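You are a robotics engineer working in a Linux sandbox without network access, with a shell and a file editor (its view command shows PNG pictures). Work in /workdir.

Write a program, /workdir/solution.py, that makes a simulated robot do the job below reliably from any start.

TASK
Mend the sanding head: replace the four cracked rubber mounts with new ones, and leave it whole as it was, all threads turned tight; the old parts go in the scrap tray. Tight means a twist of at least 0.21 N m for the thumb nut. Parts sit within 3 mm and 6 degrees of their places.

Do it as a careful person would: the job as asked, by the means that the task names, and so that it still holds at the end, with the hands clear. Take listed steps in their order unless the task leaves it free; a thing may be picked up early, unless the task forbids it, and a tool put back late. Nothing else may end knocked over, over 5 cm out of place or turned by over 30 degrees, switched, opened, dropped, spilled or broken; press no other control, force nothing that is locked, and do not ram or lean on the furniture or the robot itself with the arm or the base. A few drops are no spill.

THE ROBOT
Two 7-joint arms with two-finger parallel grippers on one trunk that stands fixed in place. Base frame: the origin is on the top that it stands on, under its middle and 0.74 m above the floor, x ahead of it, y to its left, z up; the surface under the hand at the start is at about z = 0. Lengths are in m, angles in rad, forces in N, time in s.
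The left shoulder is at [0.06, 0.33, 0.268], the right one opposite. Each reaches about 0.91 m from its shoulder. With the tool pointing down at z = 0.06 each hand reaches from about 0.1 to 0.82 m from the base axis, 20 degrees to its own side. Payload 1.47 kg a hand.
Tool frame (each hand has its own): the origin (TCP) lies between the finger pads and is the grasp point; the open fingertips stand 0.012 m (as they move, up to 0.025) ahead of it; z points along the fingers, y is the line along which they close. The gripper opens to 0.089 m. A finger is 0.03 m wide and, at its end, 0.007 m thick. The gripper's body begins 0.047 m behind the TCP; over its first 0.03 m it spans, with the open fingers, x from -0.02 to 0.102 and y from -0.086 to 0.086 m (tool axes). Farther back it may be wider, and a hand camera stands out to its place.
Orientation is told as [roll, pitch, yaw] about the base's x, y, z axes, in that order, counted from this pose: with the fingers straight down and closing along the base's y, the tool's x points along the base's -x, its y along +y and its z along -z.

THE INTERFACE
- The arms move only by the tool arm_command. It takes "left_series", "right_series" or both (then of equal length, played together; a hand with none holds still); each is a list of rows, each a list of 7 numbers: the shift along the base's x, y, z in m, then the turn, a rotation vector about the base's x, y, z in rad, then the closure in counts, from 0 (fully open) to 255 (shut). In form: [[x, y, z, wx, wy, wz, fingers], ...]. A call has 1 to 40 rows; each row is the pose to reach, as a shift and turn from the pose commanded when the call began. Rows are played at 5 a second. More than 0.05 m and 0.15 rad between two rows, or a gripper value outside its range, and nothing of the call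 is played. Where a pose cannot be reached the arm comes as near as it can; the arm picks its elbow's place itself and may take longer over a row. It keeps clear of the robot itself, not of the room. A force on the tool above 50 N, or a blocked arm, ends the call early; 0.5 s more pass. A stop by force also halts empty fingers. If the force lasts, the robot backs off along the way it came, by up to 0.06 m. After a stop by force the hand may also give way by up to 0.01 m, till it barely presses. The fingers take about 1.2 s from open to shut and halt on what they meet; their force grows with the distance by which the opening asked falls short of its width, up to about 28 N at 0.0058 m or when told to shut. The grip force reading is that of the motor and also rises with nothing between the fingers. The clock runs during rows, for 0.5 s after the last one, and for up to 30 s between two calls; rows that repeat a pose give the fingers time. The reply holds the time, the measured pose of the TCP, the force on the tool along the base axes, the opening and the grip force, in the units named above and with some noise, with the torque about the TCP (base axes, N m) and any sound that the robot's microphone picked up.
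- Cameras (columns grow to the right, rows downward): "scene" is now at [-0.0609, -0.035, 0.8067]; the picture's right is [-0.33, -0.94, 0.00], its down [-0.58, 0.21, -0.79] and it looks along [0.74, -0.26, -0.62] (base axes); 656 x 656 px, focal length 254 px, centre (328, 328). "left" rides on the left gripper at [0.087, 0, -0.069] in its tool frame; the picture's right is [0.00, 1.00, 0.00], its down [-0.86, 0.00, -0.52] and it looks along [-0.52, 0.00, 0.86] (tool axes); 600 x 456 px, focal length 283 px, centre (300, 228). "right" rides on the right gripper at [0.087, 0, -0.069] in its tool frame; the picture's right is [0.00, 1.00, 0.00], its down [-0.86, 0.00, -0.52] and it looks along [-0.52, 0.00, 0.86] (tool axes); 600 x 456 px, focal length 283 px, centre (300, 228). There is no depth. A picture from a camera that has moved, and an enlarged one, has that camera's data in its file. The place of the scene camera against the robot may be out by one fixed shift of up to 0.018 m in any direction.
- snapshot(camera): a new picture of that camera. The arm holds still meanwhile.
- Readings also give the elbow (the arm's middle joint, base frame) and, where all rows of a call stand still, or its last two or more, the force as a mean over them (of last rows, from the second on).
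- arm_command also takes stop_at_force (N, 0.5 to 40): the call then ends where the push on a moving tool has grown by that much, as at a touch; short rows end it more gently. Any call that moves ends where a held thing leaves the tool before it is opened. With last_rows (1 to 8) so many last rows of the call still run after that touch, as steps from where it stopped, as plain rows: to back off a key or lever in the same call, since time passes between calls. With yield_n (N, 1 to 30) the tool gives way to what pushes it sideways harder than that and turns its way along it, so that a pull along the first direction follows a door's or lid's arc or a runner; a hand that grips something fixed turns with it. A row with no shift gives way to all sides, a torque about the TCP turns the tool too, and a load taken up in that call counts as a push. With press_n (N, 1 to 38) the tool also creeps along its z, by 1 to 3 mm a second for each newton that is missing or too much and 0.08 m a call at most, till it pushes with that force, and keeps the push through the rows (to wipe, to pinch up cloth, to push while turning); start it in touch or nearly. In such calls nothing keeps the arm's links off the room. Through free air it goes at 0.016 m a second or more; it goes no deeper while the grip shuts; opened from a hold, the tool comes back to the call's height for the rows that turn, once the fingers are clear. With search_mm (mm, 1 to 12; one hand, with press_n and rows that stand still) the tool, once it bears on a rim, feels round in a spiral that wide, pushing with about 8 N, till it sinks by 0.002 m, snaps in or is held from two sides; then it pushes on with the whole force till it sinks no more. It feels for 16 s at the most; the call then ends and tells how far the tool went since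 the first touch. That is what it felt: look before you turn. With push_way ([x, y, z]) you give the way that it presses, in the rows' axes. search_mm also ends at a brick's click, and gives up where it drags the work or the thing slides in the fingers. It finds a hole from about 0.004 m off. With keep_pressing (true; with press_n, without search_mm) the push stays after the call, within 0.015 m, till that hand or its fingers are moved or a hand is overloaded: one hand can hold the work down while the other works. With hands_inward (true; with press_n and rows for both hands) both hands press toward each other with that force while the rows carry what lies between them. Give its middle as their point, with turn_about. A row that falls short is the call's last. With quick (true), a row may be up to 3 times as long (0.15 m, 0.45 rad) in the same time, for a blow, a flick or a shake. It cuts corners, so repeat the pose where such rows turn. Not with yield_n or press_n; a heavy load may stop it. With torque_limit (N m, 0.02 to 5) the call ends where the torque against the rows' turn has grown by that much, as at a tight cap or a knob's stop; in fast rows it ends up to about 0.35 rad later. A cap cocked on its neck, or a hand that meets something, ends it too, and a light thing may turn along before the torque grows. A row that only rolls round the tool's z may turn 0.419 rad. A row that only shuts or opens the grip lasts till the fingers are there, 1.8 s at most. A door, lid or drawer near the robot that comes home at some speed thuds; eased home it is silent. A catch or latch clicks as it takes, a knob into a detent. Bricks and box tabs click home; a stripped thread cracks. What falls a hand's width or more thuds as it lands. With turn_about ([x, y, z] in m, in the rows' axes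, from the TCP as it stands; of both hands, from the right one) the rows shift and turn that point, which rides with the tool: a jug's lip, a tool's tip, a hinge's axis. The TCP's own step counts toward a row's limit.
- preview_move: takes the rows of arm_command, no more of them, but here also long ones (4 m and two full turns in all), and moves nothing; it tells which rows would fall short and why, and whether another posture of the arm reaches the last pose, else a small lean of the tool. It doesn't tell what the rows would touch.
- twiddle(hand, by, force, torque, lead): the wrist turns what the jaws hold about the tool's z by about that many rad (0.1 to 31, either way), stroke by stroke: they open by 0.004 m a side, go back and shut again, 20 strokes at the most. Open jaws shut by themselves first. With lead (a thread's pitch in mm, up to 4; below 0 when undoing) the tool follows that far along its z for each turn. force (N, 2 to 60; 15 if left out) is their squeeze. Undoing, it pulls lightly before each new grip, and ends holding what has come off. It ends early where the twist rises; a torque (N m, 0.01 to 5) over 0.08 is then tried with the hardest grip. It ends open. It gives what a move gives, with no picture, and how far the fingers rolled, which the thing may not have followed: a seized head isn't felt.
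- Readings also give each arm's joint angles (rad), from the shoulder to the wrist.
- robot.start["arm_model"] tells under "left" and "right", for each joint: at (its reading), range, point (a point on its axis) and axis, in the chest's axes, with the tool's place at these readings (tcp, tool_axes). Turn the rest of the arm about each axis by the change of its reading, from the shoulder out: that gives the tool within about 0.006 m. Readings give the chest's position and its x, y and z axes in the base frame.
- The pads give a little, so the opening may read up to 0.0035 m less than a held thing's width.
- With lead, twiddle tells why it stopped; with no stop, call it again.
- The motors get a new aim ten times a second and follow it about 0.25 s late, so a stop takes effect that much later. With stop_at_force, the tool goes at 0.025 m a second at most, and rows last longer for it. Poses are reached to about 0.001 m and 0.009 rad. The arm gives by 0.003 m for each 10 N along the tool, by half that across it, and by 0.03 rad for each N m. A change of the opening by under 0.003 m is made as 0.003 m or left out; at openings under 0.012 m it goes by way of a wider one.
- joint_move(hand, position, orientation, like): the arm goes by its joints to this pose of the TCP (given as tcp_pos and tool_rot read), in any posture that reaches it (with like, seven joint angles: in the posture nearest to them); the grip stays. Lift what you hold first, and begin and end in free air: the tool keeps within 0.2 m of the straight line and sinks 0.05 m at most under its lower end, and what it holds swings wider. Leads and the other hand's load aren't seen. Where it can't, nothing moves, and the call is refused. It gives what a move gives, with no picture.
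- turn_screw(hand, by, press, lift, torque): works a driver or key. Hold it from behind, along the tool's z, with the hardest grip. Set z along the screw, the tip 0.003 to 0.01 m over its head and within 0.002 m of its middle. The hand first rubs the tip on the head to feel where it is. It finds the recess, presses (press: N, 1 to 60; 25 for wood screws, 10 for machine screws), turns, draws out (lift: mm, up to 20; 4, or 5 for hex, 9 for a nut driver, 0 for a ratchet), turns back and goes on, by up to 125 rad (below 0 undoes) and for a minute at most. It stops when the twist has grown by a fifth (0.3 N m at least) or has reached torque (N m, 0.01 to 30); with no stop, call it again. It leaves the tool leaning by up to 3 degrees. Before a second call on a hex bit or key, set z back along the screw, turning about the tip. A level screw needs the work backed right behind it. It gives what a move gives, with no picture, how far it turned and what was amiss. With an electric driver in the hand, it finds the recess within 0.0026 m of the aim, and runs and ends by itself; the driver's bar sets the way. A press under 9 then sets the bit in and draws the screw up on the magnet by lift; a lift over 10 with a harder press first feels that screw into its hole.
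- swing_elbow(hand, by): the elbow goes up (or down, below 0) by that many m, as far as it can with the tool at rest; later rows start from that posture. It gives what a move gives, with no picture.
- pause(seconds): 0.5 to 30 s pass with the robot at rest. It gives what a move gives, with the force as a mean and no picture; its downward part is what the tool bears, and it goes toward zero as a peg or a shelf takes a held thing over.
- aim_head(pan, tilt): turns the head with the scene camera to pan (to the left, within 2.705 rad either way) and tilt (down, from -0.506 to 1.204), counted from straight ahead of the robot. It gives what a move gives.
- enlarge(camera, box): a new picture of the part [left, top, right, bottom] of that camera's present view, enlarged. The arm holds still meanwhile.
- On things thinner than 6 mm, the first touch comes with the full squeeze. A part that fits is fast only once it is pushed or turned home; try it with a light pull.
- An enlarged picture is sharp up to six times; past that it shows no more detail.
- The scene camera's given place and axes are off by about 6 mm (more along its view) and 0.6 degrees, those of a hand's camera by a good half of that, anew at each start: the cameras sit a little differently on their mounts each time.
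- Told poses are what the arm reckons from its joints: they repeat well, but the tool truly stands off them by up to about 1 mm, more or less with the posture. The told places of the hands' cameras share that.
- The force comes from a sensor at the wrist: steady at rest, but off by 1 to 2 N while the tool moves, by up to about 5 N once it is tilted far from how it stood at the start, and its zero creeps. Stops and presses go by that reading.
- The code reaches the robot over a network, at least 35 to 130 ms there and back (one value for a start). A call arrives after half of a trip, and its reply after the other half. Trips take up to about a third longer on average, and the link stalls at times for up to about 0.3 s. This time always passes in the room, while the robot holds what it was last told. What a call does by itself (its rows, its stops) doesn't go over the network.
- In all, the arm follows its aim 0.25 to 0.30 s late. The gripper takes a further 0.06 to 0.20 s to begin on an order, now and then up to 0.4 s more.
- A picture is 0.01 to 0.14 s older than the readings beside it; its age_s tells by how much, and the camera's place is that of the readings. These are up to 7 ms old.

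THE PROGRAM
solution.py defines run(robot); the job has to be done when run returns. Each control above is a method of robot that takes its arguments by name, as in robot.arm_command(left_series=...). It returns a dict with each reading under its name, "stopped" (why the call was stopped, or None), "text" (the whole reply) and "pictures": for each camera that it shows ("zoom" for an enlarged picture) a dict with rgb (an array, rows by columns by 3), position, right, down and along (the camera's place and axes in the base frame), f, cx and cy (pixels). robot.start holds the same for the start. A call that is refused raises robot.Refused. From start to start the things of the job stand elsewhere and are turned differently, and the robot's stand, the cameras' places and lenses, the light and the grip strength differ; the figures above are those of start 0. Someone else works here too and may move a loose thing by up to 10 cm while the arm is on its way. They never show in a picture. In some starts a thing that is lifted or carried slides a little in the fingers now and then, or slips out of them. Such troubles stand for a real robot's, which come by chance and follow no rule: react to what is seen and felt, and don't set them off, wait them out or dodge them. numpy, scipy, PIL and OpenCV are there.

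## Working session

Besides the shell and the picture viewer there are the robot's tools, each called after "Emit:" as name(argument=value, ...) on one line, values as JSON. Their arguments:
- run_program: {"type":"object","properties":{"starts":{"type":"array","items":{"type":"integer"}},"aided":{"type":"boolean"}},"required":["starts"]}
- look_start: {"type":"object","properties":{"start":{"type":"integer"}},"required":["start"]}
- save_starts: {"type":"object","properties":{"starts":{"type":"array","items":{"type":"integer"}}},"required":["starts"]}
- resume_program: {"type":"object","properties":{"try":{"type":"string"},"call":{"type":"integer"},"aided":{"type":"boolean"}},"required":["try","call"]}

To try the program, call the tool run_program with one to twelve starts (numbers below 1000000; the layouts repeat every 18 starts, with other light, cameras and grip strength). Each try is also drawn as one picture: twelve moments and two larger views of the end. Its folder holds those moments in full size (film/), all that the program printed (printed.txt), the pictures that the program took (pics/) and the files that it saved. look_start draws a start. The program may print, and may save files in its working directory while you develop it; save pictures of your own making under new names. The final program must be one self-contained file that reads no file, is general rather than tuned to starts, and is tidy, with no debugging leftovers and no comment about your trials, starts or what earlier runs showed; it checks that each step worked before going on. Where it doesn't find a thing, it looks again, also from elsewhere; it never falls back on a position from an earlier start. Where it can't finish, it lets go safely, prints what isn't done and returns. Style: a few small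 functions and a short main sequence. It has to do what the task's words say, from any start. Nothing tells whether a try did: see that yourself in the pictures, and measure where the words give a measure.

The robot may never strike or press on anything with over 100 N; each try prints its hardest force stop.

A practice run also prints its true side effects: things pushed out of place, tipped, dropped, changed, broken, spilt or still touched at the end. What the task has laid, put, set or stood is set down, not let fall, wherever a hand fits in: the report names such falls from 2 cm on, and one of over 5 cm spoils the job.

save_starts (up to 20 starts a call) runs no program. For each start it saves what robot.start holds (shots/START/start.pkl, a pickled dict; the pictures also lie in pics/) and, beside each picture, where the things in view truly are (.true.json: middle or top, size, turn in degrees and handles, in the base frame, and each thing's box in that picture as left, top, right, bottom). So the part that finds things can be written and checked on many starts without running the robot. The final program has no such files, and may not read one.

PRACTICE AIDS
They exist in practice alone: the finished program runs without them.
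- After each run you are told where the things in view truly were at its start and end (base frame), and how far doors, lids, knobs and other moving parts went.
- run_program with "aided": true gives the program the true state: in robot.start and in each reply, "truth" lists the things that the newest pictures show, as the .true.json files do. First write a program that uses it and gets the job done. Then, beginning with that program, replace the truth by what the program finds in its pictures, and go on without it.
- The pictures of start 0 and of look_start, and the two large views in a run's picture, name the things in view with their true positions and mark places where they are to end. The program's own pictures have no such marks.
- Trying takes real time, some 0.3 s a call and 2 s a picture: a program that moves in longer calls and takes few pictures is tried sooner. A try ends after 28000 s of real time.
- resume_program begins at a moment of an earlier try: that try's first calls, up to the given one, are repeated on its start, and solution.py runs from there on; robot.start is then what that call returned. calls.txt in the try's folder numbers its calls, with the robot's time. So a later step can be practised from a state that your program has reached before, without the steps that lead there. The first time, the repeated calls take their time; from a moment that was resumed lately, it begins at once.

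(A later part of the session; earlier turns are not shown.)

Emit:
run_program(starts=[1008,1009,1010,1011,1012,1013,1014,1015,1016,1017,1018,1025])

```text
start 1008: the program ran to its end; ended at 1095 s after 433 calls; force stops 0; side effects: none; picture: runs/042_start1008/film.png
truly, at the start (base frame, m): new rubber mount middle [0.39, -0.343, 0.028], turned -35.0 degrees; new rubber mount middle [0.416, -0.307, 0.028], turned -35.0 degrees; new rubber mount middle [0.442, -0.27, 0.028], turned -35.0 degrees; new rubber mount middle [0.469, -0.233, 0.028], turned -35.0 degrees; pad plate middle [0.506, -0.414, 0.109], turned -45.0 degrees; sanding pad middle [0.506, -0.414, 0.124], turned -45.0 degrees; cracked rubber mount middle [0.449, -0.383, 0.092], turned -45.0 degrees; cracked rubber mount middle [0.537, -0.47, 0.092], turned -45.0 degrees; leaflet middle [0.743, -0.223, 0.133], turned -38.0 degrees; spares block middle [0.413, -0.277, 0.008], turned -35.0 degrees
truly, at the end (base frame, m): new rubber mount middle [0.563, -0.445, 0.092], turned -75.0 degrees; new rubber mount middle [0.475, -0.357, 0.092], turned -60.0 degrees; new rubber mount middle [0.537, -0.471, 0.092], turned -75.0 degrees; pad plate middle [0.506, -0.414, 0.109], turned -45.0 degrees; thick washer middle [0.506, -0.414, 0.117], turned -45.0 degrees; thumb nut middle [0.506, -0.414, 0.126], turned 130.0 degrees; sanding pad middle [0.506, -0.414, 0.124], turned -45.0 degrees; cracked rubber mount middle [0.679, -0.458, 0.022], turned -45.0 degrees; cracked rubber mount middle [0.63, -0.495, 0.022], turned 30.0 degrees; cracked rubber mount middle [0.702, -0.491, 0.022], turned -60.0 degrees; cracked rubber mount middle [0.655, -0.526, 0.022], turned -60.0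 degrees; scrap tray top [0.667, -0.493, 0.004], turned 127.0 degrees; spares block middle [0.413, -0.277, 0.008], turned -35.0 degrees; scrap tray middle [0.667, -0.493, 0.015], turned 127.0 degrees; leaflet middle [0.743, -0.223, 0.133], turned -38.0 degrees; walnut panel middle [0.732, -0.647, 0.047], turned -45.0 degrees

start 1009: the program ran to its end; ended at 1202 s after 583 calls; force stops 0; side effects: none; picture: runs/042_start1009/film.png
truly, at the start (base frame, m): new rubber mount middle [0.467, 0.289, 0.028], turned 52.0 degrees; new rubber mount middle [0.432, 0.317, 0.028], turned 52.0 degrees; new rubber mount middle [0.396, 0.345, 0.028], turned 52.0 degrees; new rubber mount middle [0.361, 0.372, 0.028], turned 52.0 degrees; pad plate middle [0.484, 0.435, 0.109], turned 45.0 degrees; sanding pad middle [0.484, 0.435, 0.124], turned 45.0 degrees; cracked rubber mount middle [0.453, 0.378, 0.092], turned 45.0 degrees; cracked rubber mount middle [0.428, 0.404, 0.092], turned 45.0 degrees; scrap tray top [0.656, 0.525, 0.004], turned 38.0 degrees; leaflet middle [0.371, 0.578, 0.133], turned 46.0 degrees; spares block middle [0.401, 0.315, 0.008], turned 52.0 degrees; leaflet middle [-0.006, 0.459, 0.811], turned 45.0 degrees
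truly, at the end (base frame, m): sanding pad middle [0.485, 0.435, 0.124], turned 45.0 degrees; leaflet middle [0.371, 0.578, 0.133], turned 46.0 degrees; spares block middle [0.401, 0.315, 0.008], turned 52.0 degrees; scrap tray middle [0.656, 0.526, 0.015], turned 38.0 degrees; walnut panel middle [0.682, 0.697, 0.047], turned 45.0 degrees; panel rack middle [0.7, 0.679, 0.012], turned 45.0 degrees

start 1010: the program ran to its end; ended at 1103 s after 498 calls; force stops 0; side effects: none; picture: runs/042_start1010/film.png
truly, at the start (base frame, m): new rubber mount middle [0.54, 0.275, 0.028], turned 61.0 degrees; new rubber mount middle [0.501, 0.297, 0.028], turned 61.0 degrees; new rubber mount middle [0.462, 0.319, 0.028], turned 61.0 degrees; new rubber mount middle [0.422, 0.341, 0.028], turned 61.0 degrees; pad plate middle [0.484, 0.435, 0.109], turned 45.0 degrees; sanding pad middle [0.484, 0.435, 0.124], turned 45.0 degrees; cracked rubber mount middle [0.453, 0.378, 0.092], turned 45.0 degrees; cracked rubber mount middle [0.428, 0.404, 0.092], turned 45.0 degrees; scrap tray top [0.588, 0.56, 0.004], turned -82.0 degrees
truly, at the end (base frame, m): sanding pad middle [0.485, 0.435, 0.124], turned 45.0 degrees; spares block middle [0.472, 0.291, 0.008], turned 61.0 degrees; leaflet middle [0.287, 0.706, 0.133], turned 38.0 degrees

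start 1011: the program ran to its end; ended at 1287 s after 593 calls; force stops 0; side effects: none; picture: runs/042_start1011/film.png
truly, at the start (base frame, m): new rubber mount middle [0.46, 0.228, 0.028], turned 34.0 degrees; new rubber mount middle [0.435, 0.265, 0.028], turned 34.0 degrees; new rubber mount middle [0.409, 0.303, 0.028], turned 34.0 degrees; new rubber mount middle [0.384, 0.34, 0.028], turned 34.0 degrees; pad plate middle [0.484, 0.435, 0.109], turned 45.0 degrees; sanding pad middle [0.484, 0.435, 0.124], turned 45.0 degrees; cracked rubber mount middle [0.453, 0.378, 0.092], turned 45.0 degrees; cracked rubber mount middle [0.428, 0.404, 0.092], turned 45.0 degrees; cracked rubber mount middle [0.515, 0.492, 0.092], turned 45.0 degrees; scrap tray top [0.6, 0.567, 0.004], turned 54.0 degrees; leaflet middle [0.301, 0.653, 0.133], turned 38.0 degrees; spares block middle [0.405, 0.273, 0.008], turned 34.0 degrees
truly, at the end (base frame, m): sanding pad middle [0.485, 0.435, 0.124], turned 45.0 degrees; spares block middle [0.406, 0.272, 0.008], turned 34.0 degrees; leaflet middle [0.301, 0.653, 0.133], turned 38.0 degrees; panel rack middle [0.7, 0.679, 0.012], turned 45.0 degrees

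start 1012: the program ran to its end; ended at 989 s after 429 calls; force stops 0; side effects: none; picture: runs/042_start1012/film.png
truly, at the start (base frame, m): new rubber mount middle [0.307, -0.389, 0.028], turned -47.0 degrees; new rubber mount middle [0.339, -0.359, 0.028], turned -47.0 degrees; new rubber mount middle [0.372, -0.328, 0.028], turned -47.0 degrees; pad plate middle [0.506, -0.414, 0.109], turned -45.0 degrees; sanding pad middle [0.506, -0.414, 0.124], turned -45.0 degrees; cracked rubber mount middle [0.449, -0.383, 0.092], turned -45.0 degrees; cracked rubber mount middle [0.537, -0.47, 0.092], turned -45.0 degrees; scrap tray top [0.61, -0.56, 0.004], turned -40.0 degrees; spares block middle [0.309, -0.359, 0.008], turned -47.0 degrees; leaflet middle [0.757, -0.207, 0.133], turned -49.0 degrees; scrap tray middle [0.61, -0.56, 0.015], turned -40.0 degrees; walnut panel middle [0.696, -0.682, 0.047], turned -45.0 degrees
truly, at the end (base frame, m): pad plate middle [0.505, -0.413, 0.109], turned -45.0 degrees; sanding pad middle [0.505, -0.413, 0.124], turned -45.0 degrees; scrap tray top [0.61, -0.56, 0.004], turned -40.0 degrees; spares block middle [0.309, -0.359, 0.008], turned -47.0 degrees; scrap tray middle [0.61, -0.56, 0.015], turned -40.0 degrees; leaflet middle [0.757, -0.207, 0.133], turned -49.0 degrees; walnut panel middle [0.732, -0.647, 0.047], turned -45.0 degrees; walnut panel middle [0.696, -0.682, 0.047], turned -45.0 degrees; walnut panel middle [0.803, -0.576, 0.047], turned -45.0 degrees; panel rack middle [0.75, -0.629, 0.012], turned -45.0 degrees; cross bar middle [0.659, -0.734, 0.015], turned -45.0 degrees; cross bar middle [0.622, -0.771, 0.015], turned -45.0 degrees

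start 1013: the program ran to its end; ended at 1066 s after 428 calls; force stops 0; side effects: none; picture: runs/042_start1013/film.png
truly, at the start (base frame, m): new rubber mount middle [0.351, -0.393, 0.028], turned -40.0 degrees; new rubber mount middle [0.38, -0.359, 0.028], turned -40.0 degrees; new rubber mount middle [0.409, -0.325, 0.028], turned -40.0 degrees; new rubber mount middle [0.438, -0.291, 0.028], turned -40.0 degrees; pad plate middle [0.506, -0.414, 0.109], turned -45.0 degrees; sanding pad middle [0.506, -0.414, 0.124], turned -45.0 degrees; cracked rubber mount middle [0.449, -0.383, 0.092], turned -45.0 degrees; cracked rubber mount middle [0.474, -0.357, 0.092], turned -45.0 degrees; cracked rubber mount middle [0.562, -0.445, 0.092], turned -45.0 degrees; scrap tray top [0.617, -0.55, 0.004], turned -52.0 degrees; leaflet middle [0.705, -0.258, 0.133], turned -47.0 degrees; spares block middle [0.379, -0.329, 0.008], turned -40.0 degrees
truly, at the end (base frame, m): new rubber mount middle [0.474, -0.357, 0.092], turned 166.0 degrees; new rubber mount middle [0.562, -0.445, 0.092], turned -135.0 degrees; new rubber mount middle [0.45, -0.382, 0.092], turned 45.0 degrees; pad plate middle [0.506, -0.414, 0.109], turned -45.0 degrees; sanding pad middle [0.506, -0.414, 0.124], turned -45.0 degrees; cracked rubber mount middle [0.606, -0.585, 0.022], turned -165.0 degrees; cracked rubber mount middle [0.653, -0.548, 0.022], turned -45.0 degrees; cracked rubber mount middle [0.628, -0.516, 0.022], turned 45.0 degrees; scrap tray top [0.617, -0.55, 0.004], turned -52.0 degrees; spares block middle [0.379, -0.329, 0.008], turned -41.0 degrees; leaflet middle [0.705, -0.258, 0.133], turned -47.0 degrees; scrap tray middle [0.617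, -0.55, 0.015], turned -52.0 degrees; walnut panel middle [0.732, -0.647, 0.047], turned -45.0 degrees; walnut panel middle [0.767, -0.612, 0.047], turned -45.0 degrees; walnut panel middle [0.696, -0.682, 0.047], turned -45.0 degrees; walnut panel middle [0.803, -0.576, 0.047], turned -45.0 degrees

start 1014: the program ran to its end; ended at 1122 s after 521 calls; force stops 0; side effects: none; picture: runs/042_start1014/film.png
truly, at the start (base frame, m): new rubber mount middle [0.495, 0.246, 0.028], turned 46.0 degrees; new rubber mount middle [0.463, 0.277, 0.028], turned 46.0 degrees; new rubber mount middle [0.43, 0.308, 0.028], turned 46.0 degrees; new rubber mount middle [0.398, 0.339, 0.028], turned 46.0 degrees; pad plate middle [0.484, 0.435, 0.109], turned 45.0 degrees; sanding pad middle [0.484, 0.435, 0.124], turned 45.0 degrees; cracked rubber mount middle [0.453, 0.378, 0.092], turned 45.0 degrees; cracked rubber mount middle [0.428, 0.404, 0.092], turned 45.0 degrees; cracked rubber mount middle [0.541, 0.466, 0.092], turned 45.0 degrees; scrap tray top [0.634, 0.426, 0.004], turned -22.0 degrees; spares block middle [0.433, 0.278, 0.008], turned 46.0 degrees
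truly, at the end (base frame, m): sanding pad middle [0.485, 0.435, 0.124], turned 45.0 degrees; spares block middle [0.433, 0.278, 0.008], turned 46.0 degrees; scrap tray middle [0.635, 0.426, 0.015], turned -22.0 degrees; leaflet middle [0.327, 0.689, 0.133], turned 59.0 degrees; walnut panel middle [0.682, 0.697, 0.047], turned 45.0 degrees; panel rack middle [0.7, 0.679, 0.012], turned 45.0 degrees

start 1015: the program ran to its end; ended at 1177 s after 518 calls; force stops 0; side effects: none; picture: runs/042_start1015/film.png
truly, at the start (base frame, m): new rubber mount middle [0.492, 0.23, 0.028], turned 48.0 degrees; new rubber mount middle [0.458, 0.26, 0.028], turned 48.0 degrees; new rubber mount middle [0.425, 0.29, 0.028], turned 48.0 degrees; new rubber mount middle [0.391, 0.32, 0.028], turned 48.0 degrees; pad plate middle [0.484, 0.435, 0.109], turned 45.0 degrees; sanding pad middle [0.484, 0.435, 0.124], turned 45.0 degrees; cracked rubber mount middle [0.453, 0.378, 0.092], turned 45.0 degrees; cracked rubber mount middle [0.515, 0.492, 0.092], turned 45.0 degrees; scrap tray top [0.554, 0.579, 0.004], turned -98.0 degrees; leaflet middle [0.273, 0.698, 0.133], turned 40.0 degrees; spares block middle [0.428, 0.261, 0.008], turned 48.0 degrees
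truly, at the end (base frame, m): sanding pad middle [0.485, 0.435, 0.124], turned 45.0 degrees; spares block middle [0.428, 0.261, 0.008], turned 48.0 degrees; leaflet middle [0.273, 0.698, 0.133], turned 40.0 degrees; walnut panel middle [0.647, 0.732, 0.047], turned 45.0 degrees; panel rack middle [0.7, 0.679, 0.012], turned 45.0 degrees

start 1016: the program ran to its end; ended at 1008 s after 426 calls; force stops 0; side effects: none; picture: runs/042_start1016/film.png
truly, at the start (base frame, m): new rubber mount middle [0.378, -0.437, 0.028], turned -36.0 degrees; new rubber mount middle [0.404, -0.401, 0.028], turned -36.0 degrees; new rubber mount middle [0.431, -0.364, 0.028], turned -36.0 degrees; new rubber mount middle [0.457, -0.328, 0.028], turned -36.0 degrees; pad plate middle [0.541, -0.449, 0.109], turned -45.0 degrees; sanding pad middle [0.541, -0.449, 0.124], turned -45.0 degrees; cracked rubber mount middle [0.484, -0.418, 0.092], turned -45.0 degrees; scrap tray top [0.46, -0.563, 0.004], turned -124.0 degrees; spares block middle [0.401, -0.371, 0.008], turned -36.0 degrees; leaflet middle [0.699, -0.292, 0.133], turned -48.0 degrees; scrap tray middle [0.46, -0.563, 0.015], turned -124.0 degrees
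truly, at the end (base frame, m): new rubber mount middle [0.484, -0.418, 0.092], turned 60.0 degrees; pad plate middle [0.542, -0.449, 0.109], turned -45.0 degrees; sanding pad middle [0.542, -0.449, 0.124], turned -45.0 degrees; cracked rubber mount middle [0.423, -0.563, 0.022], turned -30.0 degrees; cracked rubber mount middle [0.474, -0.596, 0.022], turned -30.0 degrees; cracked rubber mount middle [0.446, -0.529, 0.022], turned -30.0 degrees; cracked rubber mount middle [0.496, -0.563, 0.022], turned -30.0 degrees; scrap tray top [0.46, -0.563, 0.004], turned -124.0 degrees; leaflet middle [0.699, -0.292, 0.133], turned -48.0 degrees; spares block middle [0.401, -0.371, 0.008], turned -36.0 degrees; scrap tray middle [0.46, -0.563, 0.015], turned -124.0 degrees; walnut panel middle [0.767, -0.682, 0.047], turned -45.0 degrees; walnut panel middle [0.732, -0.718, 0.047], turned -45.0 degrees; panel rack middle [0.785, -0.665, 0.012], turned -45.0 degrees; cross bar middle [0.694, -0.769, 0.015], turned -45.0 degrees; cross bar middle [0.658, -0.806, 0.015], turned -45.0 degrees

start 1017: the program ran to its end; ended at 1211 s after 519 calls; force stops 0; side effects: none; picture: runs/042_start1017/film.png
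truly, at the start (base frame, m): new rubber mount middle [0.494, 0.241, 0.028], turned 46.0 degrees; new rubber mount middle [0.462, 0.273, 0.028], turned 46.0 degrees; new rubber mount middle [0.429, 0.304, 0.028], turned 46.0 degrees; new rubber mount middle [0.397, 0.335, 0.028], turned 46.0 degrees; pad plate middle [0.484, 0.435, 0.109], turned 45.0 degrees; sanding pad middle [0.484, 0.435, 0.124], turned 45.0 degrees; cracked rubber mount middle [0.453, 0.378, 0.092], turned 45.0 degrees; cracked rubber mount middle [0.515, 0.492, 0.092], turned 45.0 degrees; leaflet middle [0.333, 0.609, 0.133], turned 42.0 degrees; spares block middle [0.431, 0.274, 0.008], turned 46.0 degrees
truly, at the end (base frame, m): sanding pad middle [0.485, 0.435, 0.124], turned 45.0 degrees; spares block middle [0.432, 0.274, 0.008], turned 46.0 degrees; leaflet middle [0.333, 0.609, 0.133], turned 42.0 degrees; walnut panel middle [0.682, 0.697, 0.047], turned 45.0 degrees; panel rack middle [0.7, 0.679, 0.012], turned 45.0 degrees

start 1018: the program ran to its end; ended at 1094 s after 518 calls; force stops 0; side effects: none; picture: runs/042_start1018/film.png
truly, at the start (base frame, m): new rubber mount middle [0.513, 0.248, 0.028], turned 56.0 degrees; new rubber mount middle [0.475, 0.273, 0.028], turned 56.0 degrees; new rubber mount middle [0.438, 0.298, 0.028], turned 56.0 degrees; new rubber mount middle [0.4, 0.323, 0.028], turned 56.0 degrees; pad plate middle [0.484, 0.435, 0.109], turned 45.0 degrees; sanding pad middle [0.484, 0.435, 0.124], turned 45.0 degrees; cracked rubber mount middle [0.453, 0.378, 0.092], turned 45.0 degrees; cracked rubber mount middle [0.515, 0.492, 0.092], turned 45.0 degrees; scrap tray top [0.65, 0.52, 0.004], turned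 39.0 degrees; leaflet middle [0.314, 0.652, 0.133], turned 45.0 degrees; spares block middle [0.445, 0.269, 0.008], turned 56.0 degrees
truly, at the end (base frame, m): sanding pad middle [0.484, 0.435, 0.124], turned 45.0 degrees; spares block middle [0.446, 0.269, 0.008], turned 56.0 degrees; scrap tray middle [0.65, 0.52, 0.015], turned 39.0 degrees; leaflet middle [0.314, 0.652, 0.133], turned 45.0 degrees; walnut panel middle [0.682, 0.697, 0.047], turned 45.0 degrees; panel rack middle [0.7, 0.679, 0.012], turned 45.0 degrees

start 1025: the program ran to its end; ended at 1092 s after 434 calls; force stops 0; side effects: none; picture: runs/042_start1025/film.png
truly, at the start (base frame, m): new rubber mount middle [0.342, -0.409, 0.028], turned -29.0 degrees; new rubber mount middle [0.364, -0.369, 0.028], turned -29.0 degrees; new rubber mount middle [0.386, -0.33, 0.028], turned -29.0 degrees; new rubber mount middle [0.407, -0.291, 0.028], turned -29.0 degrees; pad plate middle [0.506, -0.414, 0.109], turned -45.0 degrees; sanding pad middle [0.506, -0.414, 0.124], turned -45.0 degrees; cracked rubber mount middle [0.449, -0.383, 0.092], turned -45.0 degrees; cracked rubber mount middle [0.474, -0.357, 0.092], turned -45.0 degrees; scrap tray top [0.571, -0.571, 0.004], turned 29.0 degrees; leaflet middle [0.733, -0.256, 0.133], turned -34.0 degrees; spares block middle [0.357, -0.34, 0.008], turned -29.0 degrees
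truly, at the end (base frame, m): new rubber mount middle [0.563, -0.445, 0.092], turned -29.0 degrees; new rubber mount middle [0.475, -0.357, 0.092], turned -75.0 degrees; new rubber mount middle [0.537, -0.471, 0.092], turned 60.0 degrees; pad plate middle [0.506, -0.414, 0.109], turned -45.0 degrees; sanding pad middle [0.506, -0.414, 0.124], turned -45.0 degrees; cracked rubber mount middle [0.569, -0.607, 0.022], turned -60.0 degrees; scrap tray top [0.572, -0.571, 0.004], turned 29.0 degrees; spares block middle [0.357, -0.34, 0.008], turned -29.0 degrees; scrap tray middle [0.572, -0.571, 0.015], turned 29.0 degrees; leaflet middle [0.733, -0.256, 0.133], turned -34.0 degrees; walnut panel middle [0.732, -0.647, 0.047], turned -45.0 degrees; walnut panel middle [0.767, -0.612, 0.047], turned -45.0 degrees; walnut panel middle [0.696, -0.682, 0.047], turned -45.0 degrees; walnut panel middle [0.803, -0.576, 0.047], turned -45.0 degrees; panel rack middle [0.75, -0.629, 0.012], turned -45.0 degrees; cross bar middle [0.659, -0.734, 0.015], turned -45.0 degrees
```

```bash
cd /workdir; ls runs/042_start1009 runs/042_start1009/film; grep -n "twiddle" runs/042_start1009/calls.txt | tail -2 | cut -c1-400; tail -3 runs/042_start1009/calls.txt | cut -c1-300; cat runs/042_*/printed.txt | head
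```

```text
runs/042_start1009:
calls.txt
film
film.png
pics
printed.txt
solution.py

runs/042_start1009/film:
00_0s.png
01_24s.png
02_47s.png
03_86s.png
04_169s.png
05_301s.png
06_375s.png
07_471s.png
08_582s.png
09_797s.png
10_991s.png
11_1202s.png
476:476 1020.4 s twiddle
479:479 1043.5 s twiddle
581 1199.8 s arm_command
582 1200.8 s arm_command
583 1201.8 s arm_command
```

View /workdir/runs/042_start1010/film.png

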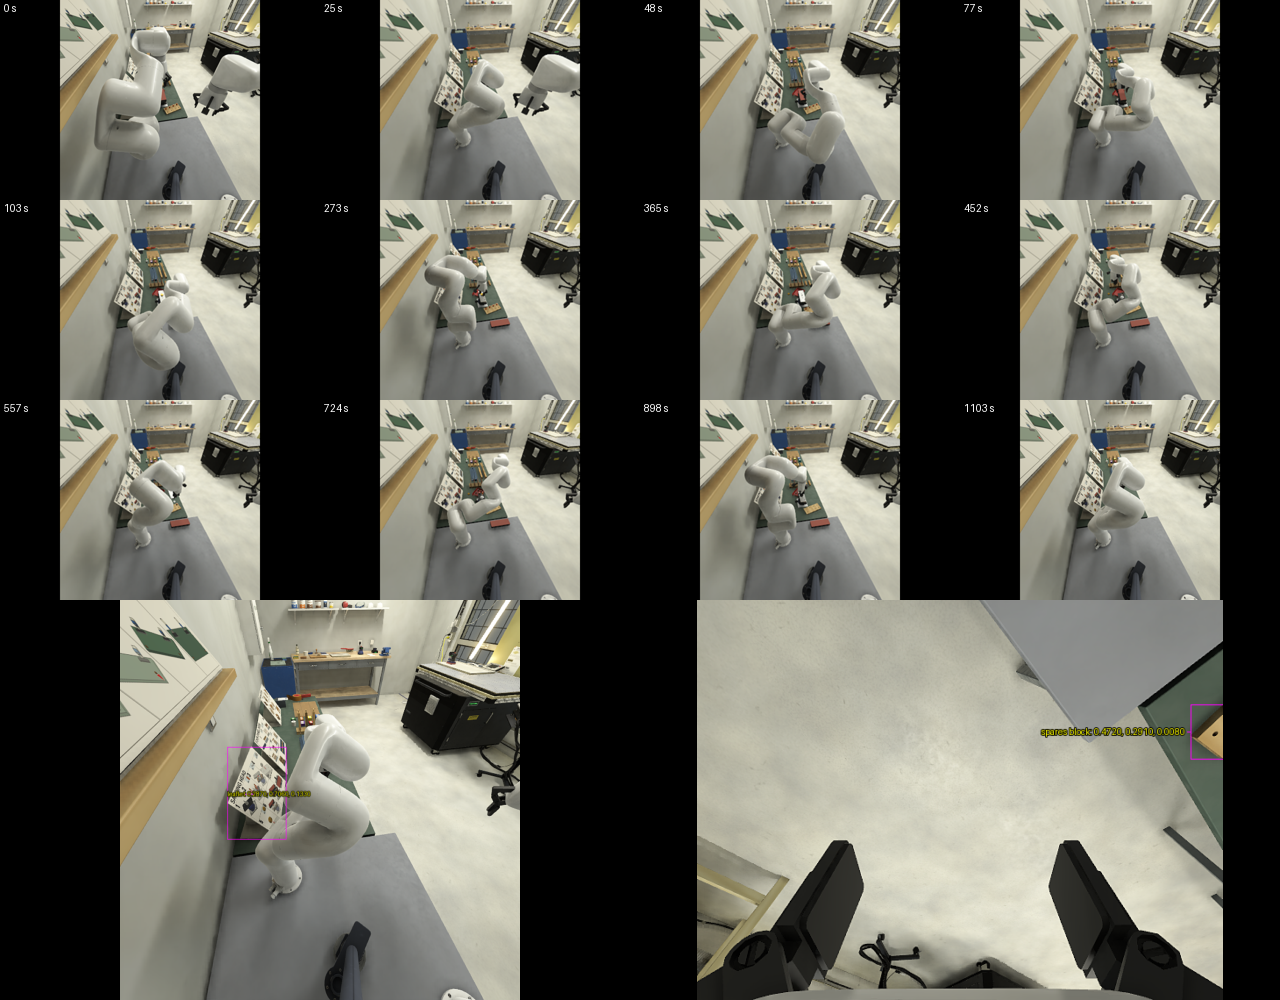

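```bash
cd /workdir; cmp solution.py dev/main.py && echo same; ls runs | tail -30; ls runs/042_start1009/pics | wc -l; cat mont.py
```

```text
same
039_start2
039_start3
039_start4
039_start7
039_start9
040_start11
040_start12
040_start15
040_start2
040_start3
040_start4
040_start7
040_start9
041_start0
041_start1
041_start14
041_start6
041_start8
042_start1008
042_start1009
042_start1010
042_start1011
042_start1012
042_start1013
042_start1014
042_start1015
042_start1016
042_start1017
042_start1018
042_start1025
88
import sys,cv2,numpy as np,os
out=sys.argv[1]; n=int(sys.argv[2]); sc=float(sys.argv[3]); fs=sys.argv[4:]
ims=[]
for f in fs:
    i=cv2.imread(f)
    i=cv2.resize(i,None,fx=sc,fy=sc,interpolation=cv2.INTER_AREA if sc<1 else cv2.INTER_CUBIC)
    p=f.split('/')
    cv2.putText(i,(p[-3] if len(p)>2 else '')+' '+p[-1][:-4],(3,12),0,0.4,(0,255,255),1)
    ims.append(i)
H=max(i.shape[0] for i in ims);W=max(i.shape[1] for i in ims)
rows=(len(ims)+n-1)//n
M=np.zeros((rows*H,n*W,3),np.uint8)
for k,i in enumerate(ims): M[k//n*H:k//n*H+i.shape[0],k%n*W:k%n*W+i.shape[1]]=i
cv2.imwrite(out,M)
```

```bash
cd /workdir; sed -n 1,470p solution.py
```

```text
"""Replaces the four rubber mounts of a sanding head, working with one arm and its hand camera.

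Places on the bench are told in the frame of the head: u along the pad and away from the robot, v to its left.
The yaw of a hand is the direction in which its camera looks; the fingers close across it.
"""
from collections import namedtuple
from contextlib import suppress

import cv2
import numpy as np
from scipy.optimize import least_squares
from scipy.spatial.transform import Rotation

# Ranges of hue in degrees, of saturation, and of brightness as a share of the green bench's (3 where overexposed)
COLOURS = dict(
    red=(-12, 6.2, 0.35, 1, 0.25, 9), salmon=(5.2, 15, 0.3, 0.56, 0.7, 9), rubber=(14, 29.5, 0.28, 1, 0.3, 9),
    orange=(14, 52, 0.58, 1, 3, 9), wood=(29.5, 52, 0.25, 0.58, 0.6, 9), straw=(29.5, 110, 0.2, 0.58, 3, 9),
    brass=(35, 64, 0.58, 1, 0.4, 9), green=(90, 165, 0.07, 0.3, 0.35, 2.5), slate=(175, 290, 0, 0.2, 0.65, 9),
    neutral=(-60, 300, 0, 0.024, 0.9, 9), warm=(-60, 185, 0, 0.07, 0.9, 9), glare=(-60, 300, 0, 0.24, 1.95, 9),
    pale=(-60, 300, 0, 0.2, 0.9, 9), black=(-60, 300, 0, 0.06, 0, 0.88), shade=(-60, 85, 0, 0.16, 0, 0.45))
STEEL, RUBBER = 'neutral warm glare', 'rubber orange'
BENCH_GREEN, TOP_GREY = np.array([0.878, 1, 0.896]), np.array([0.987, 1, 1.033])

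# grip: height of the tool point over the top face; seat: height of that face in the whole head
Kind = namedtuple('Kind', 'name colour length width height grip seat')
PAD = Kind('pad', 'salmon', 0.174, 0.058, 0.034, -0.002, 0.141)
NUT = Kind('nut', 'brass', 0.028, 0.028, 0.012, 0.0145, 0.132)
WASHER = Kind('washer', STEEL, 0.024, 0.024, 0.006, 0.0203, 0.120)
PLATE = Kind('plate', STEEL, 0.170, 0.058, 0.010, 0.0125, 0.114)
OLD = Kind('old mount', RUBBER, 0.016, 0.016, 0.030, 0.009, 0.104)
NEW = Kind('new mount', RUBBER, 0.016, 0.016, 0.030, 0.005, 0.104)
LYING = Kind('lying mount', RUBBER, 0.024, 0.016, 0.016, 0.011, None)
STUD_END = Kind('stud', 'pale', 0.008, 0.008, 0.006, 0, None)
TRAY = Kind('tray', 'red', 0.140, 0.110, 0.030, 0, None)
BLOCK = Kind('block', 'wood straw', 0.176, 0.080, 0.016, 0, None)
FINGER = Kind('finger', None, 0.030, 0.055, 0.065, 0, None)
# What to look for when a part may lie any way up
OUTLINES = dict.fromkeys((OLD, NEW), OLD._replace(name='mount')) | {PAD: PAD._replace(colour='salmon black shade')}
# Quarter turns that right a part: its shape as it lies, and for each turn the heights of its middle before and after,
# the grip told from that middle (ahead, up), and the pitch of the hand as it takes hold
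TIPPING = {NEW: (LYING, [((0.008, 0.018), (0.016, 0.0185), 1.05)]),
           PAD: (OUTLINES[PAD], [((0.0135, 0.087), (0.075, 0.0155), 1.0), ((0.087, 0.0205), (0.0115, 0.065), 1.4)])}
MOUNT_HOLES = [(0.062, 0.018), (-0.062, 0.018), (0.062, -0.018), (-0.062, -0.018)]
SCRAP_SPOTS = [(0.03, 0.02), (0.03, -0.02), (-0.03, 0.02), (-0.03, -0.02)]
CARRIER_TOP, SPINDLE_TOP, STUD, TRAY_FLOOR = 0.080, 0.131, 0.006, 0.004
THREAD_PITCH, THREAD_LENGTH, NUT_TWIST = 1.25, 0.0075, 0.3

BENCH_VIEWS = [(0.12, -0.12, 0.5), (-0.16, -0.1, 0.5), (-0.18, -0.04, 1)]  # u, v, yaw in half turns
TRAVEL_Z, HIGH_Z, FINGERTIP, WIDE_OPEN, LEG = 0.19, 0.23, 0.025, 0.089, 0.15
UP, FLAT = np.array([0, 0, 1.0]), np.array([1.0, 1.0, 0])


class Unfinished(Exception):
    pass


class Lost(Unfinished):
    pass


def turned(points, yaw):
    cos, sin = np.cos(yaw), np.sin(yaw)
    return np.asarray(points) @ [[cos, sin, 0], [-sin, cos, 0], [0, 0, 1]]


def rotation(angles):
    return Rotation.from_euler('xyz', angles)


def wrapped(angle, period=2 * np.pi):
    return (angle + period / 2) % period - period / 2


def apart(a, b):
    return np.linalg.norm((a - b)[..., :2], axis=-1)


def lattice(half_x, half_y, step):
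    xs, ys = (np.linspace(-half, half, 2 * int(round(half / step)) + 1) for half in (half_x, half_y))
    return np.stack(np.meshgrid(xs, ys, [0.0], indexing='ij'), -1)[:, :, 0]


class Thing:
    """A part or a place for one, told by the middle of its top face."""

    def __init__(self, kind, top, yaw=0.0, loose=True):
        self.kind, self.top, self.yaw, self.loose = kind, np.array(top, float), yaw, loose
        self.lost = False

    @property
    def round(self):
        return self.kind.length == self.kind.width

    def point(self, local):
        return self.top + turned(local, self.yaw)

    def local(self, points):
        return turned(points - self.top, -self.yaw)

    def covers(self, points, margin=0.0):
        return (abs(self.local(points)[..., :2]) < np.array([self.kind.length, self.kind.width]) / 2 + margin).all(-1)

    def move_to(self, place):
        self.top, self.yaw, self.loose = place.top.copy(), place.yaw, place.loose


# ---------------------------------------------------------------- seeing

def smoothed(picture):
    return cv2.GaussianBlur(picture['rgb'].astype('f4'), (0, 0), 1.0) + 4


def white_balance(picture):
    """The gains that give the bench its true green: it is a large area, a little less red than the greys. Or None."""
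    rgb = smoothed(picture)[::7, ::7]
    rgb = rgb[(rgb.min(-1) > 25) & (rgb.max(-1) < 255)]
    tints = np.log(rgb[:, ::2] / rgb[:, 1:2])
    offsets = tints - tints[::10, None]
    alike, greys = (abs(offsets) < 0.04).all(-1), (abs(offsets - [0.13, 0.08]) < [0.035, 0.09]).all(-1)
    best = (alike.sum(1) * greys.sum(1)).argmax()
    if min(alike[best].mean(), greys[best].mean()) < 0.03:
        return None
    bench = rgb[alike[best]]
    return BENCH_GREEN / np.median(bench / bench[:, 1:2], 0) / np.median(bench[:, 1])


def camera_frame(picture):
    return np.array([picture[key] for key in ('position', 'right', 'down', 'along')])


class View:
    """A picture as hue, saturation and brightness, with the place and axes of its camera."""

    def __init__(self, picture, gains, frame, fix=np.zeros(6)):
        self.f, self.centre, self.frame = picture['f'], np.array([picture['cx'], picture['cy']]) - 0.5, frame
        self.rgb = (smoothed(picture) * gains).astype('f4')
        self.hsv = cv2.cvtColor(self.rgb, cv2.COLOR_RGB2HSV)
        self.hsv[..., 0] = (self.hsv[..., 0] + 60) % 360 - 60
        self.hsv[smoothed(picture).max(-1) > 250, 2] = 3
        self.visible = np.ones(self.hsv.shape[:2], 'u1')
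        self.correct(fix)

    def correct(self, fix):
        self.origin = self.frame[0] + fix[:3] @ self.frame[1:]
        self.axes = Rotation.from_rotvec(fix[3:]).as_matrix() @ self.frame[1:]

    def pixel(self, points):
        rays = (points - self.origin) @ self.axes.T
        return rays[..., :2] / np.maximum(rays[..., 2:], 1e-3) * self.f + self.centre

    def place(self, pixels, z):
        rays = np.c_[(pixels - self.centre) / self.f, np.ones(len(pixels))] @ self.axes
        return self.origin + rays * (z - self.origin[2]) / rays[:, 2:]

    def sample(self, image, points):
        return cv2.remap(image.astype('f4'), self.pixel(points).astype('f4'), None, cv2.INTER_LINEAR)

    def shows(self, colour, points):
        masks = [cv2.inRange(self.hsv, COLOURS[name][::2], COLOURS[name][1::2]) for name in colour.split()]
        return self.sample(np.any(masks, 0) * self.visible, points)

    def hide(self, thing):
        outline = thing.point(rim(thing)[0] + 0.005 * rim(thing)[1])
        pixels = self.pixel(np.vstack([outline, outline - thing.kind.height * UP]))
        cv2.fillConvexPoly(self.visible, cv2.convexHull(np.clip(pixels, -5000, 5000).astype('i4')), 0)


def rim(thing):
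    """Points on the edge of the top face and their outward normals, in the thing's own frame."""
    half = np.array([thing.kind.length, thing.kind.width, 0]) / 2
    if thing.round:
        normals = np.array([turned([1, 0, 0], angle) for angle in np.radians(np.arange(0, 360, 7.5))])
        return normals * half, normals
    normals = np.repeat([[1, 0, 0], [0, 1, 0], [-1, 0, 0], [0, -1, 0]], 24, 0)
    return (normals + turned(normals, np.pi / 2) * np.tile(np.linspace(-0.85, 0.85, 24), 4)[:, None]) * half, normals


def stencil(kind, yaw, step):
    border = kind.width / 6
    half = step * np.ceil((np.hypot(kind.length, kind.width) / 2 + border) / step)
    x, y, _ = np.moveaxis(abs(turned(lattice(half, half, step), -yaw)), -1, 0)
    beyond = np.hypot(x, y) - kind.width / 2 if kind.length == kind.width else \
        np.maximum(x - kind.length / 2, y - kind.width / 2)
    inside, around = beyond < 0, (beyond >= 0) & (beyond < border)
    return (inside / inside.sum() - around / around.sum()).astype('f4')


def match(views, thing, reach, allowed=lambda points: True):
    """The best likeness of the thing within reach of its place, and how like it is, up to 1."""
    kind, step = thing.kind, thing.kind.width / 14
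    points = thing.top + lattice(reach + kind.length * 0.7, reach + kind.length * 0.7, step)
    mask = np.max([view.shows(kind.colour, points) for view in views], 0)
    near = (apart(points, thing.top) <= reach) & allowed(points)
    yaws = thing.yaw + np.radians([0] if thing.round else np.arange(-90, 90, 5))
    scores = np.array([cv2.filter2D(mask, -1, stencil(kind, yaw, step)) * near for yaw in yaws])
    turn, i, j = np.unravel_index(scores.argmax(), scores.shape)
    return Thing(kind, points[i, j], yaws[turn]), scores.max()


def edges(view, thing, reach):
    points, normals = rim(thing)
    lines = thing.point(points[:, None] + normals[:, None] * np.linspace(-reach, reach, 31)[:, None])
    inside = view.shows(thing.kind.colour, lines)
    seen = view.sample(view.visible, lines).min(1) > 0.99
    good = seen & (inside[:, :4].mean(1) > 0.9) & (inside[:, -4:].mean(1) < 0.1)
    offsets = (inside.sum(1, keepdims=True) - 15.5) / 15 * reach
    return view.pixel(thing.point(points + normals * offsets))[good], points[good], normals[good]


def fit(views, thing, reaches, fix=None):
    """Moves the thing onto its edges in the views, and with fix the camera too. Tells the share that agrees."""
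    def misfit(x):
        trial = Thing(thing.kind, [x[0], x[1], thing.top[2]], x[2])
        for view in views if fix is not None else []:
            view.correct(x[4:])
        gaps = [((trial.local(view.place(pixels, trial.top[2])) - points) * normals).sum(1) - x[3]
                for view, (pixels, points, normals) in zip(views, found)]
        return np.concatenate(gaps + [x[3:4], 0.05 * (x[:3] - [*thing.top[:2], thing.yaw]) * [1, 1, 0.1]])

    x = np.r_[thing.top[:2], thing.yaw, 0, [] if fix is None else fix]
    for reach in reaches:
        found = [edges(view, thing, reach) for view in views]
        x = least_squares(misfit, x, loss='soft_l1', f_scale=2e-4, max_nfev=100).x
        thing.top[:2], thing.yaw = x[:2], x[2]
    if fix is not None:
        fix[:] = x[4:]
    return (abs(misfit(x)[:-4]) < 7e-4).sum() / len(views) / len(rim(thing)[0])


def measure(view, thing):
    """The thing as a close view shows it, its likeness, and the share of its edges that agree.
    A standing mount is told by the bright end of its stud, with rubber all round it."""
    def in_rubber(points):
        return np.mean([view.shows(RUBBER, points + step - STUD * UP) for step in 0.8 * rim(thing)[0][::4]], 0) > 0.5

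    reach = 0.015 + thing.kind.width / 2
    if thing.kind in (OLD, NEW):
        found, score = match([view], Thing(STUD_END, thing.top + 0.7 * STUD * UP, thing.yaw), reach, in_rubber)
    else:
        found, score = match([view], thing, reach)
    share = fit([view], found, (0.002 + found.kind.width / 10, 0.0025, 0.0015))
    return Thing(thing.kind, [*found.top[:2], thing.top[2]], found.yaw), score, share


# ---------------------------------------------------------------- moving

class Hand:
    def __init__(self, robot, side):
        self.robot, self.side, self.mirror = robot, side, 1 if side == 'left' else -1
        self.shoulder = np.array([0.06, 0.33 * self.mirror, 0])
        self.opening, self.tilt, self.held, self.widths = WIDE_OPEN, (0, 0), None, (0, 0)
        self.gains, self.fix = None, np.zeros(6)
        self.by_wall = side == 'left'
        self.note(robot.start)
        self.lens = robot.start['pictures'][side]
        frame = camera_frame(self.lens)
        frame[0] -= self.position
        self.camera = rotation(self.angles).inv().apply(frame)

    def read(self, name):
        return np.array(self.reply[f'{self.side}_{name}'])

    def note(self, reply, trust=1.0):
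        """Keeps track of the commanded pose, drawn toward the measured one, and of the thing in the fingers."""
        self.reply = reply
        position, angles = self.read('tcp_pos'), self.read('tool_rot')
        if trust < 1 and not reply['stopped'] and np.linalg.norm(position - self.position) < 0.004:
            self.position = self.position + trust * (position - self.position)
            self.angles = self.angles + trust * wrapped(angles - self.angles)
        else:
            expected = self.bearing(position) + np.pi + self.mirror * self.read('joint angles')[6]
            angles[2] = expected + wrapped(angles[2] - expected)
            self.position, self.angles = position, angles
        if self.held and ('left the tool' in reply['text'] or not self.widths[0] < self.read('width') < self.widths[1]):
            lost, self.held = self.held, None
            raise Lost(f'the {lost.kind.name} is not in the fingers')
        return reply['text']

    def bearing(self, position):
        return np.arctan2(*(position - self.shoulder)[1::-1])

    def wrist_turn(self, position, yaw):
        return wrapped(yaw - self.bearing(position) - np.pi)

    def unwound(self, position, yaw):
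        return self.bearing(position) + np.pi + self.wrist_turn(position, yaw)

    def play(self, rows, trust=0.3, **options):
        series = [[*map(float, row), max(0.0, 255 * (1 - self.opening / WIDE_OPEN))] for row in rows]
        return self.note(self.robot.arm_command(**{self.side + '_series': series}, **options), trust)

    def go(self, position, yaw=None, step=0.035, **options):
        """A straight move with the fingers down, or at the set roll and pitch. False if something stopped it."""
        position = np.array(position, float)
        yaw = self.angles[2] if yaw is None else self.unwound(position, yaw)
        for _ in range(4):
            shift, turn = position - self.position, [*self.tilt, yaw] - self.angles
            count = int(max(1, np.ceil(np.linalg.norm(shift) / step), np.ceil(np.linalg.norm(turn) / 0.14)))
            shares = np.arange(1, min(count, 22) + 1)[:, None] / count
            turns = rotation(self.angles + shares * turn) * rotation(self.angles).inv()
            self.position, self.angles = self.position + shares[-1] * shift, self.angles + shares[-1] * turn
            self.play(np.c_[shares * shift, turns.as_rotvec()], **options)
            if shares[-1] == 1 or self.reply['stopped']:
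                break
        return not self.reply['stopped']

    def level(self, z, **options):
        return self.go([*self.position[:2], z], **options)

    def feel(self, position, force=4):
        """A slow move that ends at a touch; as the force is noisy, a touch has to be felt twice. True if it touched."""
        return not any(self.go(position, step=0.003, stop_at_force=force) for _ in range(2))

    def travel(self, position, yaw):
        """Up, across and down. The arm by the wall goes in short legs and minds its elbow between them."""
        if self.position[2] < TRAVEL_Z - 0.005:
            self.level(TRAVEL_Z)
        if any(self.tilt):
            self.tilt = 0, 0
            self.go(self.position)
        over = np.array([*position[:2], max(TRAVEL_Z, position[2])])
        for _ in range(12 if apart(over, self.shoulder) > (0.23 if self.by_wall else 0.18) else 0):
            self.mind_elbow(over)
            start, turn = self.position, self.unwound(over, yaw) - self.angles[2]
            share = 1 / max(1, np.ceil(apart(over, start) / LEG), np.ceil(abs(turn) / 1.7)) if self.by_wall else 1
            if not self.go(start + share * (over - start), self.angles[2] + share * turn):
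                self.go(start)
                break
            if share == 1:
                if (position[2] >= TRAVEL_Z or self.go(position)) and apart(self.position, position) < 0.01:
                    return
                break
        raise Unfinished('the arm is blocked or out of reach')

    def lean(self):
        return -self.mirror * turned(self.read('elbow') - self.shoulder, -self.bearing(self.position))[1]

    def swing(self, by):
        self.note(self.robot.swing_elbow(hand=self.side, by=float(by)))

    def mind_elbow(self, goal):
        """A low elbow meets the trunk; by the wall, an upright one can rise into a shelf or fall toward the wall."""
        if self.by_wall and self.lean() < 0.015:
            self.turn_elbow_inward()
        if self.by_wall and self.lean() < (0.13 if apart(goal, self.shoulder) > 0.32 else 0.21):
            self.swing(-0.03)
        elif abs(self.lean()) > 0.245:
            self.swing(max(0.02, 0.45 - self.read('elbow')[2]))

    def turn_elbow_inward(self):
        for station in (self.position * FLAT, self.shoulder + [0.55, 0, 0]):
            self.go(station + max(self.position[2], HIGH_Z) * UP)
            if self.lean() < -0.05:
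                self.swing(0.1)
            for side in (-1, 1):
                like = [side * np.pi / 2 - self.bearing(station), side * 0.6, -side * 1.4, 2.1, -side * 0.6, 1.2,
                        self.read('joint angles')[6]]
                pose = dict(position=self.position.tolist(), orientation=wrapped(self.angles).tolist())
                with suppress(self.robot.Refused):
                    self.note(self.robot.joint_move(hand=self.side, like=np.array(like).tolist(), **pose))
                if self.lean() >= 0.015:
                    return
        raise Unfinished('the elbow cannot be kept clear of the wall')

    def jaws(self, opening):
        self.opening = opening
        self.play(np.zeros((1, 6)), trust=0)

    def grasp(self, thing, askew=False):
        self.held, self.widths = thing, (0.003, WIDE_OPEN) if askew else thing.kind.width * np.array([0.75, 1.15])
        self.jaws(0)

    def let_go(self, opening):
        self.held = None
        self.jaws(opening)

    def press(self, force, **options):
        return self.play(np.zeros((2 if options else 10, 6)), trust=1, press_n=force, **options)

    def twiddle(self, by, **options):
        """Turns a nut, with the first stroke in the middle of the wrist's range."""
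        self.go(self.position, self.angles[2] + np.sign(by) * np.pi / 2 - self.mirror * self.read('joint angles')[6])
        text = self.note(self.robot.twiddle(hand=self.side, by=by, lead=float(np.sign(by)) * THREAD_PITCH, **options))
        self.opening = float(self.read('width'))
        return text

    def look(self, point=None, radius=1.0):
        """A view from the hand at rest, enlarged round the point if one is given."""
        self.note(self.robot.pause(seconds=0.5), trust=0)
        frame = rotation(self.read('tool_rot')).apply(self.camera)
        frame[0] += self.read('tcp_pos')
        if point is None:
            picture = self.robot.snapshot(camera=self.side)['pictures'][self.side]
        else:
            size, ray = np.array(self.lens['rgb'].shape[1::-1]), frame[1:] @ (point - frame[0])
            half = size * np.clip(self.lens['f'] * radius / ray[2] / size[1], 1 / 12, 1 / 2)
            middle = np.clip(size / 2 + self.lens['f'] * ray[:2] / ray[2], half, size - half)
            box = [int(round(edge)) for edge in np.r_[middle - half, middle + half]]
            picture = self.robot.enlarge(camera=self.side, box=box)['pictures']['zoom']
        if self.gains is None:
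            self.gains = white_balance(picture)
        return View(picture, 0 if self.gains is None else self.gains, frame, self.fix)

    def open_fingers(self):
        yaw = self.angles[2]
        return [Thing(FINGER, self.position + turned([0, y, 0.05], yaw), yaw) for y in (-0.068, 0.068)]


# ---------------------------------------------------------------- finding room

def opening_for(kind, askew=False):
    return min(kind.length + 0.028, WIDE_OPEN) if askew else kind.width + (0.026 if kind.name == 'pad' else 0.014)


def hand_boxes(kind, askew=False):
    """The open hand as boxes round the tool point: back, front, half width, underside."""
    half = opening_for(kind, askew) / 2
    return [(-0.015, 0.015, half + 0.008, -0.025), (-0.018, 0.018, half + 0.016, -0.015),
            (-0.02, 0.02, half + 0.03, 0.01), (-0.02, 0.02, half + 0.042, 0.025),
            (-0.102, 0.02, 0.05, 0.047), (-0.02, 0.02, 0.086, 0.047), (-0.102, 0.058, 0.06, 0.078)]


def slanted_hand_boxes(kind):
    """The further room that the hand needs to stand a thing on its end."""
    end, floor = kind.length / 2, -kind.height - kind.grip
    return [(0, end + 0.1, 0.09, floor + 0.02), (0, end + 0.16, 0.07, floor + 0.04),
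            (0, end + 0.27, 0.09, floor + 0.09),
            (-end - 0.12, 0, 0.07, floor + (0.052 if kind.name == 'pad' else 0.016))]


def ease(hand, cloud, position, yaw, boxes):
    """How well a pose suits the hand: its gap to the obstacles, up to 0.02 m, less what is awkward for the arm."""
    x, y, z = turned(cloud[cloud[:, 2] > position[2] - FINGERTIP - 0.001] - position, -yaw).T
    gap = min(np.max([back - x, x - front, abs(y) - half, 2 * (under - z)], 0).min(initial=0.02)
              for back, front, half, under in boxes)
    cramped = max(0, (0.36 if hand.by_wall else 0.33) - apart(position, hand.shoulder))
    return 2 * gap - 0.2 * cramped - (abs(hand.wrist_turn(position, yaw)) > 2.4)


class Bench:
    """What is known of the workplace: the head, the things, and where the green bench and the grey top lie bare."""
    STEP = 0.005

    def __init__(self, head, views, idle_hand):
        self.head, self.idle_hand, self.things = head, idle_hand, []
        self.cells = head.point(lattice(0.55, 0.4, self.STEP)) * FLAT
        u, v, _ = np.moveaxis(head.local(self.cells), -1, 0)
        self.green, grey = (self.opened(np.max([view.shows(colour, self.cells) for view in views], 0) > 0.9)
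                            for colour in ('green', 'slate'))
        hull = cv2.convexHull(cv2.findNonZero(self.green.astype('u1')))
        outline = cv2.fillConvexPoly(np.zeros(u.shape, 'u1'), hull, 1) > 0
        self.inland = v - v[outline].min()
        self.grey = grey & (u < u[outline].min()) & (self.inland > 0) & (v < 0.2) & (apart(self.cells, 0) > 0.2)
        self.ground = outline | (cv2.dilate(self.grey.astype('u1'), np.ones((9, 9))) > 0) & (self.inland > 0)
        self.clutter = ~self.green & (outline | (v > 0) & (u > u[outline].min())) & ((abs(u) > 0.1) | (abs(v) > 0.08))

    def tint(self, views):
        """The gains that give the grey top its true, faintly blue colour, by which it differs from steel."""
        colours = np.vstack([view.sample(view.rgb, self.cells)[self.grey & (view.shows('slate', self.cells) > 0.9)]
                             for view in views])
        return TOP_GREY / np.median(colours / colours[:, 1:2], 0) if len(colours) > 100 else 1

    @staticmethod
    def opened(mask):
        return cv2.morphologyEx(mask.astype('u1'), cv2.MORPH_OPEN, np.ones((3, 3))) > 0

    def at(self, grid, points):
        index = np.round(self.head.local(points)[..., :2] / self.STEP).astype(int) + np.array(grid.shape) // 2
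        index = np.clip(index, 0, np.array(grid.shape) - 1)
        return grid[index[..., 0], index[..., 1]]
```

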